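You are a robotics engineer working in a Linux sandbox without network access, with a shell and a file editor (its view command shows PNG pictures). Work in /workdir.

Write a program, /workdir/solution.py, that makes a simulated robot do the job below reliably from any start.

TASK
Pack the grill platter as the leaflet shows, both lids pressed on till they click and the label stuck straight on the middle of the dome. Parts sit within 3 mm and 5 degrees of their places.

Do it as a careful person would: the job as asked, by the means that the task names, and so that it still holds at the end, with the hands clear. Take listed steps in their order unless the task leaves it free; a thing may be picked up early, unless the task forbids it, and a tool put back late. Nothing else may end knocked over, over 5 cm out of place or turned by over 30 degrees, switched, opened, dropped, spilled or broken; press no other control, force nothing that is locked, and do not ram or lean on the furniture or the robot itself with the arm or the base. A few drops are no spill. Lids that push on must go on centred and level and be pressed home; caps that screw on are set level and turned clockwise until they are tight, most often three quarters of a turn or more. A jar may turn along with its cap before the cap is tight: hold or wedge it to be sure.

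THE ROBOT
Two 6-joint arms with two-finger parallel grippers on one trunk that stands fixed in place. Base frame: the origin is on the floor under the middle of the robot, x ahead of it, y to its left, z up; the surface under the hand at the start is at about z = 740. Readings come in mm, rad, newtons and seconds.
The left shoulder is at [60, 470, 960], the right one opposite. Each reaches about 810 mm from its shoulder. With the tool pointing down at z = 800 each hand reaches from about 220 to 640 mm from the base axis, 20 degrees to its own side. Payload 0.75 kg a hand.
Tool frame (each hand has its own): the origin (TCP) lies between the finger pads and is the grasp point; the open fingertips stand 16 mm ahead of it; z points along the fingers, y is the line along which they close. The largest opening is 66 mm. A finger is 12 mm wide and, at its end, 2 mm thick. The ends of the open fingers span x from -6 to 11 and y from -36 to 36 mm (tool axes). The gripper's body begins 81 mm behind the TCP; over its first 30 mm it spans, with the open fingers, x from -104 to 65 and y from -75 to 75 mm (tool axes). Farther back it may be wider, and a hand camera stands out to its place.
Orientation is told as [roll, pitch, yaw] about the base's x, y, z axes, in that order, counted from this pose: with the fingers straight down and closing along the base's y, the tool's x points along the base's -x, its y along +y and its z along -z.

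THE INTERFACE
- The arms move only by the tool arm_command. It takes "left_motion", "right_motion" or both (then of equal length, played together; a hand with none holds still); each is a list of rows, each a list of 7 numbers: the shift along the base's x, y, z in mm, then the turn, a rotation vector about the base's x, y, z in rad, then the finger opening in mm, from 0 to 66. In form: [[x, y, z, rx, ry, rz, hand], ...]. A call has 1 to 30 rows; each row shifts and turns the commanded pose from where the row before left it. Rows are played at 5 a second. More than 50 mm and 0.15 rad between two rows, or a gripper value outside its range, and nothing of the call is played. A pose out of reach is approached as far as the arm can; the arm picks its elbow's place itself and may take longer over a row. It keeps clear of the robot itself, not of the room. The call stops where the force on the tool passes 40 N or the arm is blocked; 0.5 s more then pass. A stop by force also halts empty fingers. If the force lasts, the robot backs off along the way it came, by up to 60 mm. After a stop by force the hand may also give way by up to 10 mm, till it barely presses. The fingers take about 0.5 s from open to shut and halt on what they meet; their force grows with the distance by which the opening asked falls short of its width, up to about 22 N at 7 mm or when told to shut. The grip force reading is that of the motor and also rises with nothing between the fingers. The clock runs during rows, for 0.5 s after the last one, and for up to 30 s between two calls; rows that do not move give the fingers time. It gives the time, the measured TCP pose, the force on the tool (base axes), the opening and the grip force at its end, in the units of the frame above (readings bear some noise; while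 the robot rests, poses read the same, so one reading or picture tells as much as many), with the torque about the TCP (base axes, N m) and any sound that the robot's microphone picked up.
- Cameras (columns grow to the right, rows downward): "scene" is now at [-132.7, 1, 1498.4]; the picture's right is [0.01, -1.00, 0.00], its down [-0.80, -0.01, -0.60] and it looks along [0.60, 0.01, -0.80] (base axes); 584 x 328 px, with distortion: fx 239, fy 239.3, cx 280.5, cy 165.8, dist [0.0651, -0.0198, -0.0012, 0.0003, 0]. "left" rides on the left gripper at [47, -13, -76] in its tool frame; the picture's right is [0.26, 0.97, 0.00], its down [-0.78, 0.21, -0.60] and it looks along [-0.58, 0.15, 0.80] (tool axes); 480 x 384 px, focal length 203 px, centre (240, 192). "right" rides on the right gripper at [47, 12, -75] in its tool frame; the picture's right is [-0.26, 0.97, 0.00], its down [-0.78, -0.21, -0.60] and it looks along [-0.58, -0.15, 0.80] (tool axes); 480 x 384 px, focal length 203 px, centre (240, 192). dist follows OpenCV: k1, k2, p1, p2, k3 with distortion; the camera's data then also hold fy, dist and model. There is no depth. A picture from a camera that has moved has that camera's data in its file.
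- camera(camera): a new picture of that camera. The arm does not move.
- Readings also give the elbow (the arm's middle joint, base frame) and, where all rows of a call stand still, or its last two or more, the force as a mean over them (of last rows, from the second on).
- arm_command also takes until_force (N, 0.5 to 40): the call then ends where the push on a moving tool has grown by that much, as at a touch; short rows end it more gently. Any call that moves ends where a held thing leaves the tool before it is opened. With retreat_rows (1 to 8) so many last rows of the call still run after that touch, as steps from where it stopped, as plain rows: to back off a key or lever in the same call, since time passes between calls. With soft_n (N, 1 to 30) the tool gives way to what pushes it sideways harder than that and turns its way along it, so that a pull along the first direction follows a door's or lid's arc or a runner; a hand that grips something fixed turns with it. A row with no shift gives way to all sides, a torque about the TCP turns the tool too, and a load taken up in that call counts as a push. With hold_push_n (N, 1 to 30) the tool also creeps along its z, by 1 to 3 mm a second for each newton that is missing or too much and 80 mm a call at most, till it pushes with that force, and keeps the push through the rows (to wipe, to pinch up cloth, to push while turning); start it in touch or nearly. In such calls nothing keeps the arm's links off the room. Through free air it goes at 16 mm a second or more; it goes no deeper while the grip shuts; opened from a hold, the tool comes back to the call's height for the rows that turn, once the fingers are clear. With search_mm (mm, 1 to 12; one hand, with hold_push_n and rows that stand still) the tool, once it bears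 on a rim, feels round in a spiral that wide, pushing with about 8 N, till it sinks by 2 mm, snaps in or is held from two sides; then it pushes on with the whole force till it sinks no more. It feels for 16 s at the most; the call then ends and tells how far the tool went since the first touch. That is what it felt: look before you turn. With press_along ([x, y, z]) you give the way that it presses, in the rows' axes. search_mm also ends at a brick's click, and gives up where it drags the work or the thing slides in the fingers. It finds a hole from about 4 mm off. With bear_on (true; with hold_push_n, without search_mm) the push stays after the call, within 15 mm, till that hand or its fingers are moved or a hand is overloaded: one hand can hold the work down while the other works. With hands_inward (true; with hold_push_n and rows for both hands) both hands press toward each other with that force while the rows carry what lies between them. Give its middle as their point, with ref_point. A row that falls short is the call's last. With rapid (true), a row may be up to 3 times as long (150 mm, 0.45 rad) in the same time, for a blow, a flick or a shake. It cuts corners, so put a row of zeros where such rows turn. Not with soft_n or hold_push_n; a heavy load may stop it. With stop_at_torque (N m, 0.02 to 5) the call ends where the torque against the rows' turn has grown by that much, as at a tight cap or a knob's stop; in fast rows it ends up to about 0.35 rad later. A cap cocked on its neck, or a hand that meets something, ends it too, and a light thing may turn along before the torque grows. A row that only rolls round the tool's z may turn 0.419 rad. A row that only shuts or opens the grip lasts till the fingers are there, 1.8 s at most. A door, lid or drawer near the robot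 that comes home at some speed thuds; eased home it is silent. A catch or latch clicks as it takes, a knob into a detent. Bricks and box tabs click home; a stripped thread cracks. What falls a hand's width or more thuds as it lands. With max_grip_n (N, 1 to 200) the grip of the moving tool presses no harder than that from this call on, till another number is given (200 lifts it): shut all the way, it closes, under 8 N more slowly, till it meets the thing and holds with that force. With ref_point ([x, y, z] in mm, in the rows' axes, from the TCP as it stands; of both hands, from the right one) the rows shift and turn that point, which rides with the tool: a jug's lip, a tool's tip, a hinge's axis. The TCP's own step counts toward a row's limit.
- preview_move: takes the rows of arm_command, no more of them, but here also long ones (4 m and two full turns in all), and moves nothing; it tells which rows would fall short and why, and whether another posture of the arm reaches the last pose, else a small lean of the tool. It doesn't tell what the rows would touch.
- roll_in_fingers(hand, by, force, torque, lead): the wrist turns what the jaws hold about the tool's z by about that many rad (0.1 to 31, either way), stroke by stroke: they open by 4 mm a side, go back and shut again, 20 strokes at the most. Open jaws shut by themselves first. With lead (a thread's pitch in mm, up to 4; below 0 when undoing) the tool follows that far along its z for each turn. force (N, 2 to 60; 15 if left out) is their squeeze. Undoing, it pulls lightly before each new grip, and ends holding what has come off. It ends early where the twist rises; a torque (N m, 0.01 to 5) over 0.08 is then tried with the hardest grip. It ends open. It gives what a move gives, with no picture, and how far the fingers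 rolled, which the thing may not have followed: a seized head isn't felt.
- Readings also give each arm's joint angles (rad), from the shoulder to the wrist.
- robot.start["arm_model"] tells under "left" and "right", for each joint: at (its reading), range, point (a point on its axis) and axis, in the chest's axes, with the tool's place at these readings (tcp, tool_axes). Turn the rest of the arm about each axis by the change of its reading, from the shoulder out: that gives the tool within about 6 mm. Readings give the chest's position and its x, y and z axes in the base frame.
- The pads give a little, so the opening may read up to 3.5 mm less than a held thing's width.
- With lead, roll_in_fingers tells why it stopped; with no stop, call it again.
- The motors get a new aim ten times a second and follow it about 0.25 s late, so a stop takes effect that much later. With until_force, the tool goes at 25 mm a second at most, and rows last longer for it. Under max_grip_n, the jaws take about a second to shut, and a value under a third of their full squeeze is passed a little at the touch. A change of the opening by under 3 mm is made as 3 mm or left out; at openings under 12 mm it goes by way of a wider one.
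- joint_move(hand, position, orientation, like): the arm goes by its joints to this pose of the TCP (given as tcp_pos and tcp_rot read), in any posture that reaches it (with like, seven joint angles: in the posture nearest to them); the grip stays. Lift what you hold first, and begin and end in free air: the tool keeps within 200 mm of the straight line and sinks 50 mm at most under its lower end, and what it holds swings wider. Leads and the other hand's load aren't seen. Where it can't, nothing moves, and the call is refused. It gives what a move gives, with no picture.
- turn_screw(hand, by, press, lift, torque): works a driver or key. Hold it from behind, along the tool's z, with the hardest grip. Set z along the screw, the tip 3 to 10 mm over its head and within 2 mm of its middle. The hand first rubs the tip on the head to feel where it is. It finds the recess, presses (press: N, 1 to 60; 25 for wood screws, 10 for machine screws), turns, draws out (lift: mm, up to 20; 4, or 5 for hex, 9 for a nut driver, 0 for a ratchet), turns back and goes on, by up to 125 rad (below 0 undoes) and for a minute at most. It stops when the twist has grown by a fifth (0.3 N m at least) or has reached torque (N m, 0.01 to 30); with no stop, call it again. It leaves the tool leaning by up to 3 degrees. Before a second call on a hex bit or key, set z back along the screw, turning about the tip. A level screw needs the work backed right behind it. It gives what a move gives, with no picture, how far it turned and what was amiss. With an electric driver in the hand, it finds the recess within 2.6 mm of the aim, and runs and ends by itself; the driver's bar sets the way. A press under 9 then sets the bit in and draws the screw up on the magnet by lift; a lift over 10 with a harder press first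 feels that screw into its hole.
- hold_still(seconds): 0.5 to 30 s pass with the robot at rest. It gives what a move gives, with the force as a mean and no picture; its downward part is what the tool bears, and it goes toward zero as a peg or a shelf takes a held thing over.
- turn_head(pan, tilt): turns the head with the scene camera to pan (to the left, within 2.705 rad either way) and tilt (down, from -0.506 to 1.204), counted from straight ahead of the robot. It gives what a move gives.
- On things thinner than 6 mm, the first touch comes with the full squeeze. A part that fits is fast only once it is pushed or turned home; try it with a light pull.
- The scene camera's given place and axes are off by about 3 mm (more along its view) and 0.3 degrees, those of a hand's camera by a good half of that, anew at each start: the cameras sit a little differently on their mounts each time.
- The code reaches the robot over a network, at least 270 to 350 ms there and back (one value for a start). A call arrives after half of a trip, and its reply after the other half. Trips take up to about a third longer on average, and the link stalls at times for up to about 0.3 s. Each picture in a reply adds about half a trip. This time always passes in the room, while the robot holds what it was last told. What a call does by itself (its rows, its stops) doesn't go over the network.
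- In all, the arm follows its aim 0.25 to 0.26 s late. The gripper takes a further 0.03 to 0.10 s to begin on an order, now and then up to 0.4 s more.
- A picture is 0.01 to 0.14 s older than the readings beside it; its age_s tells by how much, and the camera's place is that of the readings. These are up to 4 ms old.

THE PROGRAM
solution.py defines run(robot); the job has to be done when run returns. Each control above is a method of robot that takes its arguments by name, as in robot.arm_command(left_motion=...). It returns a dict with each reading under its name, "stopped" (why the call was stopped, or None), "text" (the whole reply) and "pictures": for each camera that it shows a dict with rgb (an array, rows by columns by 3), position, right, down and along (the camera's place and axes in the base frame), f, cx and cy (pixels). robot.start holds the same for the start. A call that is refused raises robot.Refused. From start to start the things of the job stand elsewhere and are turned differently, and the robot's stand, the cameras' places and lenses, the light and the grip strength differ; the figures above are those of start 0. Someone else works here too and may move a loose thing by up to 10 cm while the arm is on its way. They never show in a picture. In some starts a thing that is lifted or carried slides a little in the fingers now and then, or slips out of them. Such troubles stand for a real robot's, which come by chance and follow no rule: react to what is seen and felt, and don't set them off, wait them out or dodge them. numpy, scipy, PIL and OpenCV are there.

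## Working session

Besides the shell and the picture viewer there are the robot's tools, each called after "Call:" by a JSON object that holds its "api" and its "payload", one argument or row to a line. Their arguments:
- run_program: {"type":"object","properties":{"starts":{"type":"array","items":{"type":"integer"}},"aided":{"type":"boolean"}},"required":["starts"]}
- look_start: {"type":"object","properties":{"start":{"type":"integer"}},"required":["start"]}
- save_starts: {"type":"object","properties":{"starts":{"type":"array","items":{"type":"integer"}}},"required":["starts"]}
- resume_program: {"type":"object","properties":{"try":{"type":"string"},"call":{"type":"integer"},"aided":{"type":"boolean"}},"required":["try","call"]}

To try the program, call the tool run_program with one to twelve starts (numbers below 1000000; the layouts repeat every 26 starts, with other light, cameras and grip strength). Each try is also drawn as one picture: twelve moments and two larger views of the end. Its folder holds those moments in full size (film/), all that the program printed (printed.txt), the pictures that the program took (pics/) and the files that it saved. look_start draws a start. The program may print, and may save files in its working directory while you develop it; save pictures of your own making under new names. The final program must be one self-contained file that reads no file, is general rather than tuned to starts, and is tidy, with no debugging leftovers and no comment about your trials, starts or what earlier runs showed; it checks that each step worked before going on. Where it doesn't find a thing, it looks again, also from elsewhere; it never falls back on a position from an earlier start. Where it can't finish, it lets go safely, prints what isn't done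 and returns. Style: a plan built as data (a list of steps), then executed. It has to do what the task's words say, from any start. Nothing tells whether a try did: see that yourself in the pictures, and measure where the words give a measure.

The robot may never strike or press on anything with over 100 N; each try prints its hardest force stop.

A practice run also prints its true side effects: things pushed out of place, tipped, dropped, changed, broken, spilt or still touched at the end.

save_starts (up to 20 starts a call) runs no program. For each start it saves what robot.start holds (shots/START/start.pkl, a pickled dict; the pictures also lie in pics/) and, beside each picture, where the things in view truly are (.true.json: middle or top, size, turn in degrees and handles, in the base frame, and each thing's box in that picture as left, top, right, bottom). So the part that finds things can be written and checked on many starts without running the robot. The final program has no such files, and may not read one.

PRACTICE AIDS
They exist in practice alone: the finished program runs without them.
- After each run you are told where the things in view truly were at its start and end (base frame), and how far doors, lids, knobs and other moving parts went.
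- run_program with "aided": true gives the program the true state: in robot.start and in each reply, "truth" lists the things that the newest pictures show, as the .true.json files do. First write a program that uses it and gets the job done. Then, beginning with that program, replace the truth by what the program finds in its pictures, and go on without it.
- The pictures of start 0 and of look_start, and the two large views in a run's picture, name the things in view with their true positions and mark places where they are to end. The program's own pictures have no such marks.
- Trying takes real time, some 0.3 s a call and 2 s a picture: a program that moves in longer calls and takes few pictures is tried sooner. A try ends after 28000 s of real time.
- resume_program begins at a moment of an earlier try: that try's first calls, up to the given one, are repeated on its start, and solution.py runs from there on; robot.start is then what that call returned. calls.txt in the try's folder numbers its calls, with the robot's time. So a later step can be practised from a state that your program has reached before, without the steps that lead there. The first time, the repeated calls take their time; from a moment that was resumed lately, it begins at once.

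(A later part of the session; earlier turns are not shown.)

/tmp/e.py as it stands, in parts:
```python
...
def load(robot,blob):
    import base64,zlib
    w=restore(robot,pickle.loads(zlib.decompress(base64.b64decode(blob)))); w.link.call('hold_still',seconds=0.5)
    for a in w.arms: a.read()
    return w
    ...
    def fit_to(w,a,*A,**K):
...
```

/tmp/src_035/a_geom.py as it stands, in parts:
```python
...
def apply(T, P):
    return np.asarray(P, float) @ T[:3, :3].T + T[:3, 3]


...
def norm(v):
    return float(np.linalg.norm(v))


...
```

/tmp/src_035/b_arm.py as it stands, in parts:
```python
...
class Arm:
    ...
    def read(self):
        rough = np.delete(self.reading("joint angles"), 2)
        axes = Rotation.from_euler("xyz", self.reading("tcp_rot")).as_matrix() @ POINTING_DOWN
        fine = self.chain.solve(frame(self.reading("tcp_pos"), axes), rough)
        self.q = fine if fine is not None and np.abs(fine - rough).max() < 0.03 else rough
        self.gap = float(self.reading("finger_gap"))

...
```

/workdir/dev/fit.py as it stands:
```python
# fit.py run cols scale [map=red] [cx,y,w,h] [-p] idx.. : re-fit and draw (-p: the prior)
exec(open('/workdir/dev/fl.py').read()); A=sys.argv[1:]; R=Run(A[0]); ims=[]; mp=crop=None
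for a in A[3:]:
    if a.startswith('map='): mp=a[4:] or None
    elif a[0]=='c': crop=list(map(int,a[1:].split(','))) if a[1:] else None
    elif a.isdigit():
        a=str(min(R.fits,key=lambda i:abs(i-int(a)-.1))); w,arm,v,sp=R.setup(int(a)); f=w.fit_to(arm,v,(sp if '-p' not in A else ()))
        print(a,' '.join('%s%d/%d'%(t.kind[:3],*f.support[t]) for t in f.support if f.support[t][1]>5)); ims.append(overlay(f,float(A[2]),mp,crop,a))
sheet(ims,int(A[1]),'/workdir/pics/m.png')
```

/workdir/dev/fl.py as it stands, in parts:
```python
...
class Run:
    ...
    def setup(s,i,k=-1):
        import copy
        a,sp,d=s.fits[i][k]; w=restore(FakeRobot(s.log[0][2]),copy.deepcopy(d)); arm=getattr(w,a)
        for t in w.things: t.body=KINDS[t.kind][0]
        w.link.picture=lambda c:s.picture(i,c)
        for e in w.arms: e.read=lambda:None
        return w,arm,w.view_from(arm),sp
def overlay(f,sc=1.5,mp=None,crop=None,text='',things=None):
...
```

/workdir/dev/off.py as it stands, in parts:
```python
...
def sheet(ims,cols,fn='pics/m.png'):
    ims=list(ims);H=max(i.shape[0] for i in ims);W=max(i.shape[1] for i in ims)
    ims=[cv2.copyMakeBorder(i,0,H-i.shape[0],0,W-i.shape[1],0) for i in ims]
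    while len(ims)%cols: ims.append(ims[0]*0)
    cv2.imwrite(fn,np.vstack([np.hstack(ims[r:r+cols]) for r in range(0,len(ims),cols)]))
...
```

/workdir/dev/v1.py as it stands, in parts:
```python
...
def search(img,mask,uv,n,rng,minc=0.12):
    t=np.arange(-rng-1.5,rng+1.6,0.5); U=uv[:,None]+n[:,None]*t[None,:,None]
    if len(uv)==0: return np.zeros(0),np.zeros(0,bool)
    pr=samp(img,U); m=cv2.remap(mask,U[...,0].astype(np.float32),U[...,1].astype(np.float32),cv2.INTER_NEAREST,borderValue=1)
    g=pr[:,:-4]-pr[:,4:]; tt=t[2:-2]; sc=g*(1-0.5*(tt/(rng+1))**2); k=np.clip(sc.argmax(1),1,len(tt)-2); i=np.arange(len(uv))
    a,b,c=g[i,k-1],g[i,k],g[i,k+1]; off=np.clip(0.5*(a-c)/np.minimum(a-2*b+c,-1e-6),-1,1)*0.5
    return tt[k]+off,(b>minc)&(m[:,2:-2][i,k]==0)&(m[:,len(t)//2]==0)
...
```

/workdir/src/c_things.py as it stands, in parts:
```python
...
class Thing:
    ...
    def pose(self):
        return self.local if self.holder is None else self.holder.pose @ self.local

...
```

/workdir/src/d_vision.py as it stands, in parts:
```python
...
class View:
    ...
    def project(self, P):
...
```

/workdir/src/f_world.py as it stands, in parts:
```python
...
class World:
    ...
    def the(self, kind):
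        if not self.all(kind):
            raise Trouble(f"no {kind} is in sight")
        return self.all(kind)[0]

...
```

```bash
cd /workdir && python3 - <<'E'
import pickle,numpy as np
log=pickle.load(open('/workdir/runs/037_start13/log.pkl','rb'))
for i in range(21,25):
    n,kw,r=log[i]; print(i,[l for l in r['text'].splitlines() if not l.startswith('right')][:9]); print(np.array(kw['left_motion'])[:,3:6].round(4).tolist()[:2],[ (t['centre'],t['foot_top_z']) for t in r.get('truth') or [] if t['name']=='plain patty'][:1])
E
```

```text
21 ['t: 70.4', 'left_tcp_pos: [352.9, -113.0, 771.6]', 'left_tcp_rot: [-0.021, -0.464, -0.983]', 'left_contact_force: [4.2, -7.2, -1.6]', 'left_moment: [0.15, 0.0, -0.02]', 'left_finger_gap: 66.1', 'left_gripper_force: 0.0', 'left_joint angles: [1.117, 1.019, 0.0, 0.949, -0.061, 0.712, 0.166]', 'left_elbow: [185.9, 212.0, 1066.1]']
[[0.0116, 0.0082, -0.0], [0.0132, 0.0098, -0.001]] [([359.0, -111.0, 757.0], [748.0, 766.0])]
22 ['t: 72.7', 'left_tcp_pos: [355.2, -117.1, 782.0]', 'left_tcp_rot: [-0.018, -0.469, -0.981]', 'left_contact_force: [-0.6, -0.6, 0.6]', 'left_moment: [0.16, 0.0, 0.03]', 'left_finger_gap: 66.1', 'left_gripper_force: 0.0', 'left_joint angles: [1.119, 1.019, 0.0, 0.915, -0.066, 0.742, 0.171]', 'left_elbow: [185.1, 211.9, 1066.9]']
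[[-0.0053, -0.0056, -0.0007], [0.0059, -0.0032, 0.0001]] [([359.0, -111.0, 757.0], [748.0, 766.0])]
23 ['t: 75.0', 'left_tcp_pos: [354.9, -115.8, 780.4]', 'left_tcp_rot: [-0.01, -0.464, -0.99]', 'left_contact_force: [-0.4, 1.7, 1.3]', 'left_moment: [0.1, 0.05, -0.01]', 'left_finger_gap: 66.1', 'left_gripper_force: 0.1', 'left_joint angles: [1.119, 1.019, 0.0, 0.918, -0.072, 0.744, 0.168]', 'left_elbow: [185.1, 211.9, 1066.9]']
[[0.0085, 0.0012, -0.001], [0.0028, -0.0017, 0.0012]] [([359.0, -111.0, 757.0], [748.0, 766.0])]
24 ['t: 77.2', 'left_tcp_pos: [355.2, -115.5, 780.2]', 'left_tcp_rot: [-0.007, -0.464, -0.992]', 'left_contact_force: [-4.3, 8.2, 0.7]', 'left_moment: [-0.12, -0.04, -0.01]', 'left_finger_gap: 66.1', 'left_gripper_force: 0.0', 'left_joint angles: [1.119, 1.019, 0.0, 0.918, -0.075, 0.744, 0.169]', 'left_elbow: [184.8, 211.8, 1065.9]']
[[0.009, 0.0018, -0.0004], [0.0046, -0.0002, 0.0001]] [([359.0, -111.0, 757.0], [748.0, 766.0])]
```

View /workdir/pics/m.png

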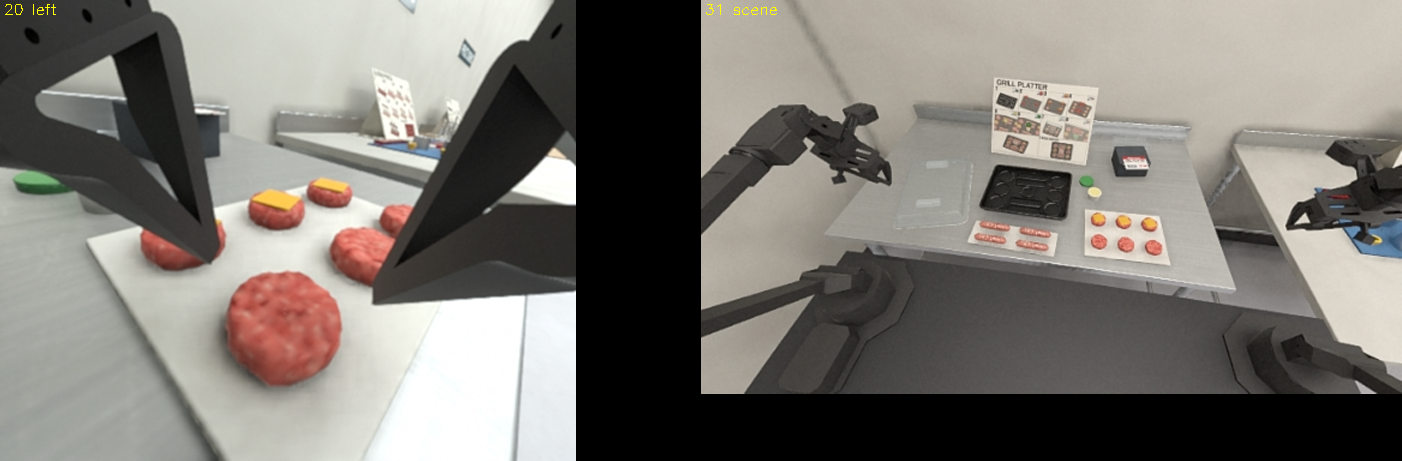

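```bash
cd /workdir && sed -n '/STEP 13/,/TROUBLE not/p' runs/037_start15/trace.txt | cut -c1-190 | head -50; sed -n '/LAY_LABEL/,/TROUBLE/p' runs/037_start14/trace.txt | cut -c1-190; grep -h -A1 "PICK.*dome" runs/03[57]*/trace.txt | grep PICK;  grep -h "SET dome" runs/03[57]*/trace.txt | cut -c1-150
```

```text
381 STEP 13 close the dome t 899.3
381 PICK left dome [460.6 536.6 740.0] tilt 0 stretch 0.835
  384 look l [ -0.3   0.9  -2.5] [  0.2   0.2   0.1] tra177/191 cup27/29 dom137/200
  386 look l [ -0.2   0.2  -0.0] [ -0.0   0.0  -0.0] tra180/201 cup30/32 dom163/224
    387 ease [  1.2   0.6 -37.8] -> [  0.4  -0.4  -0.1] 0.1deg
  390 look l [  0.1   0.3  -0.3] [ -0.0  -0.0   0.1] tra113/136 dom89/180
   held gap 22.4 [ -2.8   1.3   6.2] [ -1.3  -3.9   0.8] truth [ -0.1  -0.3] z[774.0, 838.0] yaw 2 tilt 0
  392 look l [ -0.2   0.5  -2.4] [  0.2   0.1   0.0] tra61/61 cup89/90 dom131/180
  394 look l [ -0.4  -0.4   1.3] [ -0.2   0.1  -0.0] tra81/81 che7/22 cup109/110 dom130/181
  394 look l [ -0.3  -0.4   1.3] [ -0.2   0.1  -0.0] tra81/81 che7/22 cup109/110 dom128/181
    395 ease [  0.9  -0.9   0.0] -> [ -1.1   0.1  -0.2] 0.6deg
    396 ease [ -1.1   0.1   0.0] -> [  1.0  -1.0  -0.1] 0.2deg
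    397 ease [  1.0  -1.0   0.0] -> [  0.4  -0.7  -0.4] 0.3deg
    398 ease [  0.4  -0.7 -12.9] -> [ -1.1   0.6  -2.7] 0.2deg
    399 ease [ -1.1   0.6  -2.7] -> [ -2.2   0.6  -1.7] 0.5deg
    400 ease [ -2.2   0.6  -1.7] -> [ -1.4   0.3  -1.7] 0.3deg
    401 ease [ -1.4   0.3  -1.7] -> [ -1.2  -0.1  -1.0] 0.4deg
  404 look l [  0.8  -0.3  -0.4] [ -0.3  -0.2  -0.1] tra88/88 cup69/78 dom150/183
404 SET dome off [  1.9   1.3   0.0] truth [ -0.6  -1.8] z[758.0, 828.0] yaw 84 tilt 2 | tray truth [ -2.7   0.5] 
404 PRESS_HOME t 950.8
  406 look l [  0.4   0.5  -0.4] [  0.2  -0.1  -0.1] tra50/50 lab40/57 cup83/84 dom131/308
TROUBLE the dome isn't where it should be
  417 look l [  0.1   0.6  -0.3] [  0.1   0.0  -0.2] tra129/129 pla16/39 cup59/60
  420 look l [  0.3   0.0  -1.1] [ -0.1   0.1   0.0] tra135/145
  423 look l [ -0.2   0.8  -0.0] [  0.2   0.0  -0.0] tra120/121 pla4/10 cup45/45
  427 look r [  0.4  -0.6  -0.8] [ -0.1   0.1   0.2] tra46/71 lab90/92
  430 look r [  1.1  -0.2   0.1] [ -0.1  -0.3  -0.0] tra56/61 sau12/25 cup23/32
  433 look r [  0.5   0.3   0.8] [  0.1  -0.1  -0.3] lab86/87
TROUBLE not found: dome
451 LAY_LABEL t 1067.8
  455 look l [ -1.4  -0.3   1.9] [  0.2   0.0  -0.2] tra10/25 cup67/68 dom112/173
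TROUBLE the tray isn't where it should be
364 PICK left dome [474.9 549.8 740.0] tilt 0 stretch 0.863
367 PICK left dome [459.5 575.6 740.0] tilt 0 stretch 0.535
435 PICK left dome [428.0 464.3 740.0] tilt 0 stretch 0.450
397 PICK left dome [431.4 572.6 740.0] tilt 0 stretch 0.494
410 PICK left dome [453.0 575.2 740.0] tilt 0 stretch 0.837
332 PICK left dome [445.1 572.8 740.0] tilt 0 stretch 0.533
374 PICK left dome [506.1 384.6 740.0] tilt 8 stretch 0.907
381 PICK left dome [460.6 536.6 740.0] tilt 0 stretch 0.835
413 PICK left dome [433.4 550.4 740.0] tilt 0 stretch 0.504
385 SET dome off [ -0.2   1.4   0.0] truth [ -5.9  -3.2] z[759.0, 821.0] yaw 90 tilt 0 | tray truth [ -6.1  -1.8] 
385 SET dome off [ -1.1   1.1   0.0] truth [ -5.5  -2.6] z[759.0, 821.0] yaw -88 tilt 0 | tray truth [ -6.5  -1.5] 
462 SET dome off [ -0.9   1.5  -0.0] truth [ -0.7  -2.7] z[759.0, 821.0] yaw -86 tilt 0 | tray truth [ -1.6  -1.2] 
414 SET dome off [  0.4   1.1   0.0] truth [  3.3  -6.2] z[759.0, 821.0] yaw -86 tilt 0 | tray truth [  2.7  -5.1] 
432 SET dome off [ -0.8   1.3   0.0] truth [  5.9   0.5] z[759.0, 821.0] yaw 90 tilt 0 | tray truth [  5.1   1.8] 
351 SET dome off [ -0.5   1.4  -0.0] truth [ -1.6  -2.9] z[759.0, 821.0] yaw -91 tilt 0 | tray truth [ -2.0  -1.6] 
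398 SET dome off [  1.1   1.3   0.0] truth [  1.5  -1.8] z[759.0, 821.0] yaw 89 tilt 0 | tray truth [  2.6  -0.5] 
404 SET dome off [  1.9   1.3   0.0] truth [ -0.6  -1.8] z[758.0, 828.0] yaw 84 tilt 2 | tray truth [ -2.7   0.5] 
434 SET dome off [ -0.6   1.7  -0.0] truth [  2.6  -0.0] z[759.0, 821.0] yaw -90 tilt 0 | tray truth [  2.0   1.7] 
```

```bash
cd /workdir && python3 dev/fit.py 037_start15 3 1.3 394 404 406 >/dev/null; cp pics/m.png /tmp/a.png; python3 dev/fit.py 037_start12 3 1.3 335 345 353 > /dev/null; python3 -c "
import cv2,numpy as np; cv2.imwrite('pics/m.png',np.vstack([cv2.imread('/tmp/a.png'),cv2.imread('pics/m.png')]))" && echo ok
```

```text
ok
```

View /workdir/pics/m.png

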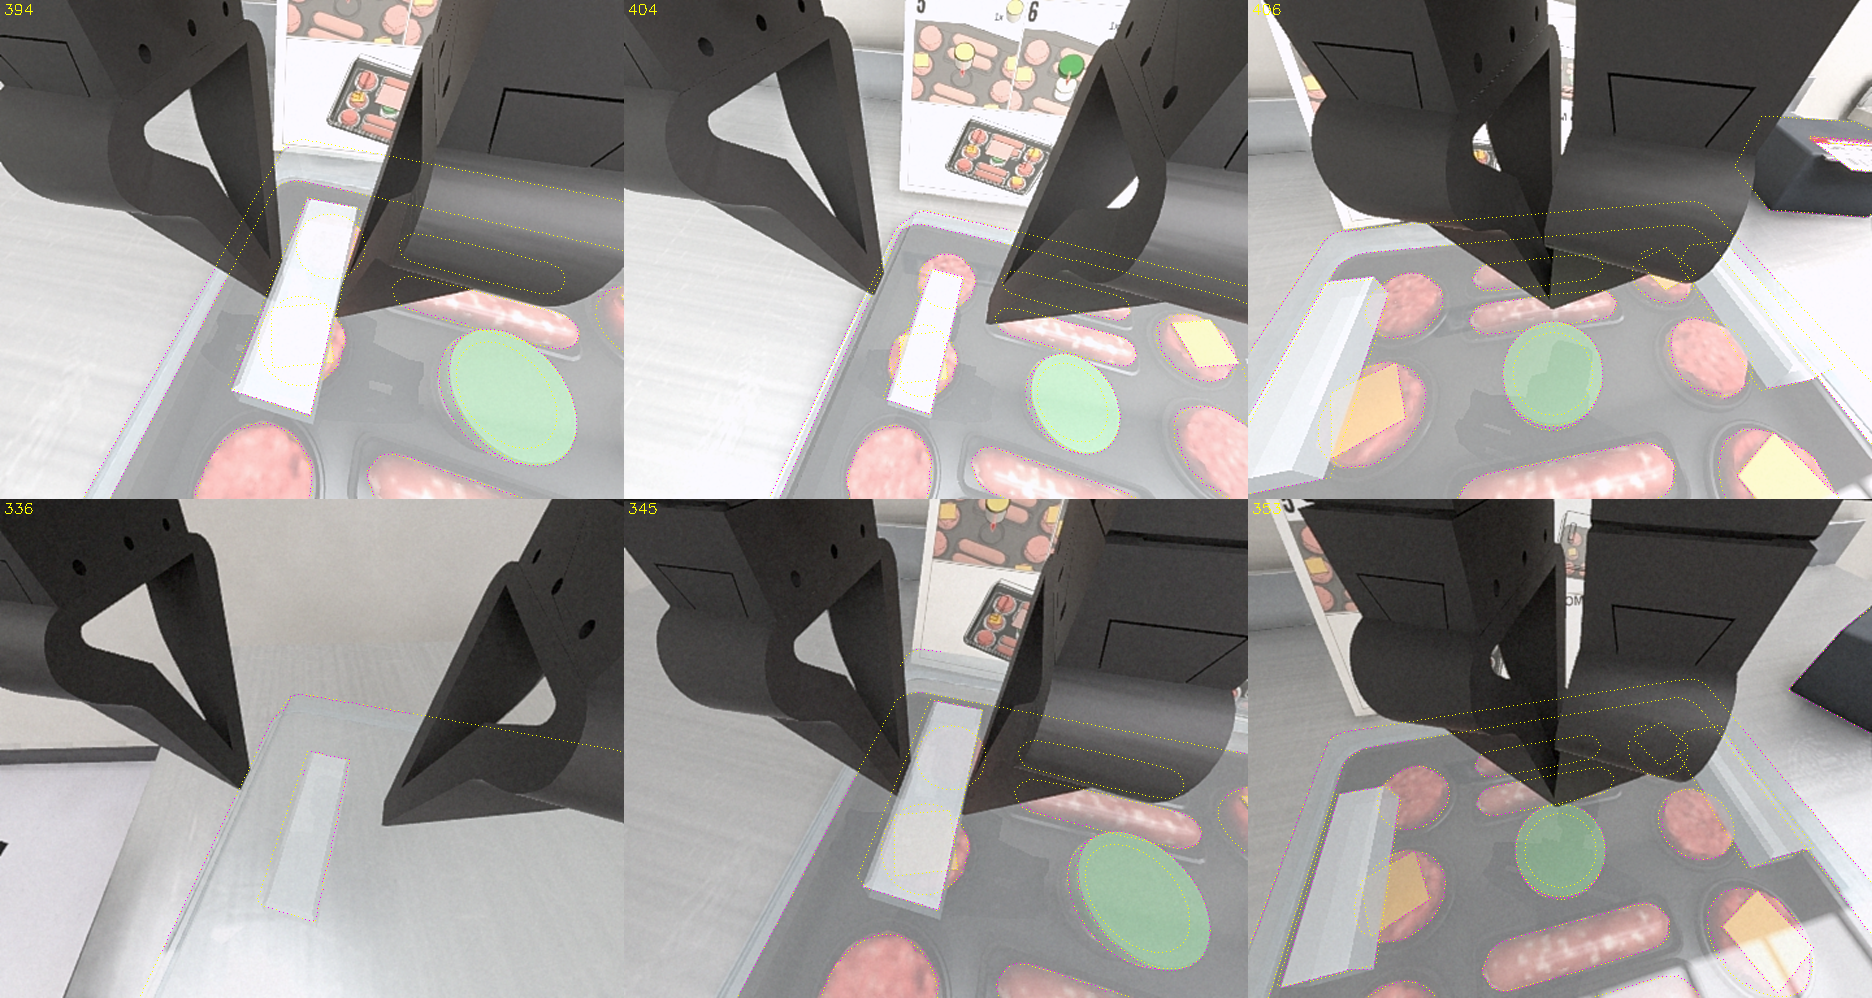

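```bash
cd /workdir && cat > dev/d1.py <<'E'
exec(open('/workdir/dev/fl.py').read())
import re
ims=[]
for r,idx in (('036_start2',(20,39)),('037_start9',None),('037_start12',None),('037_start10',None)):
    R=Run(r)
    if idx is None:
        tr=open(R.dir+'/trace.txt').read(); a=int(re.search(r'(\d+) LAY_LABEL',tr)[1]); b=int(re.search(r'(\d+) STEP 15',tr)[1])
        idx=([i for i in sorted(R.fits) if a<i<b and R.fits[i][0][0]=='right'][-1],[i for i in sorted(R.fits) if i>b][0])
    for i in idx:
        w,arm,v,sp=R.setup(i,0); f=w.fit_to(arm,v,sp); dome=w.the('dome')
        uv=[v.project(apply(dome.pose,[[x,0,55]]))[0][0] for x in(-99,99)]; uv=min(uv,key=lambda u:norm((u-v.size/2)/v.size)); c=(v.size-uv).round().astype(int)
        ims.append(overlay(f,3,None,(int(np.clip(c[0]-78,0,480-156)),int(np.clip(c[1]-90,0,384-180)),156,180),'%s %d'%(r,i),[dome]))
sheet(ims,4)
E
python3 dev/d1.py && echo ok
```

```text
ok
```

View /workdir/pics/m.png

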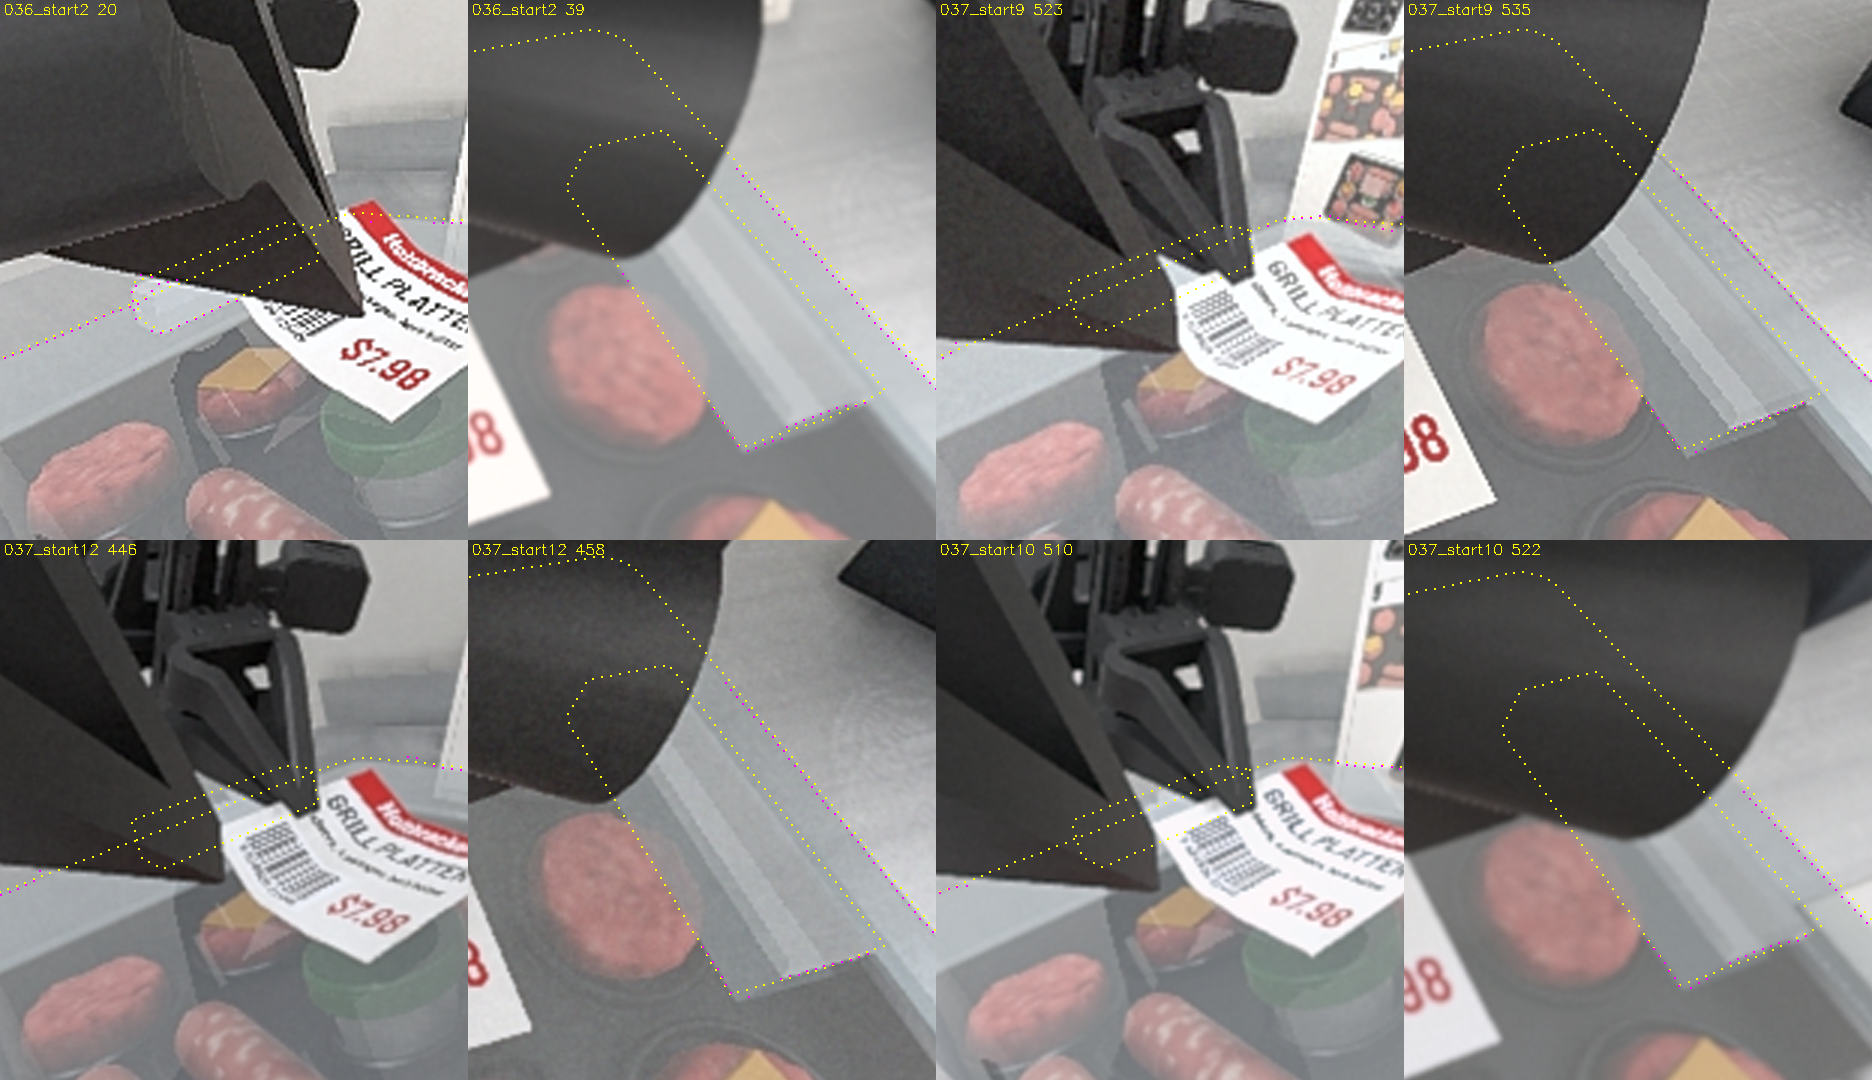

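```bash
cd /workdir && cat > dev/d1.py <<'E'
exec(open('/workdir/dev/fl.py').read())
import re
ims=[]
for r in ('037_start9','037_start12'):
    R=Run(r)
    tr=open(R.dir+'/trace.txt').read(); a=int(re.search(r'(\d+) LAY_LABEL',tr)[1]); b=int(re.search(r'(\d+) STEP 15',tr)[1]); c=int(re.search(r'(\d+) SET dome',tr)[1])
    idx=([i for i in sorted(R.fits) if a<i<b and R.fits[i][0][0]=='right'][-1],[i for i in sorted(R.fits) if i>b][0],c,[i for i in sorted(R.fits) if i<c][-1])
    for i in idx:
        w,arm,v,sp=R.setup(i,0); f=w.fit_to(arm,v,sp); dome=w.the('dome')
        P=min([apply(dome.pose,[[x,0,55]]) for x in(-99,99)],key=lambda p:norm(p-v.pose[:3,3])); uv=v.project(P)[0][0]; c=(v.size-uv).round().astype(int)
        ims.append(overlay(f,2.6,None,(int(np.clip(c[0]-88,0,480-176)),int(np.clip(c[1]-90,0,384-210)),176,210),'%s %d'%(r,i),[dome]))
sheet(ims,4)
E
python3 dev/d1.py && echo ok
```

```text
ok
```

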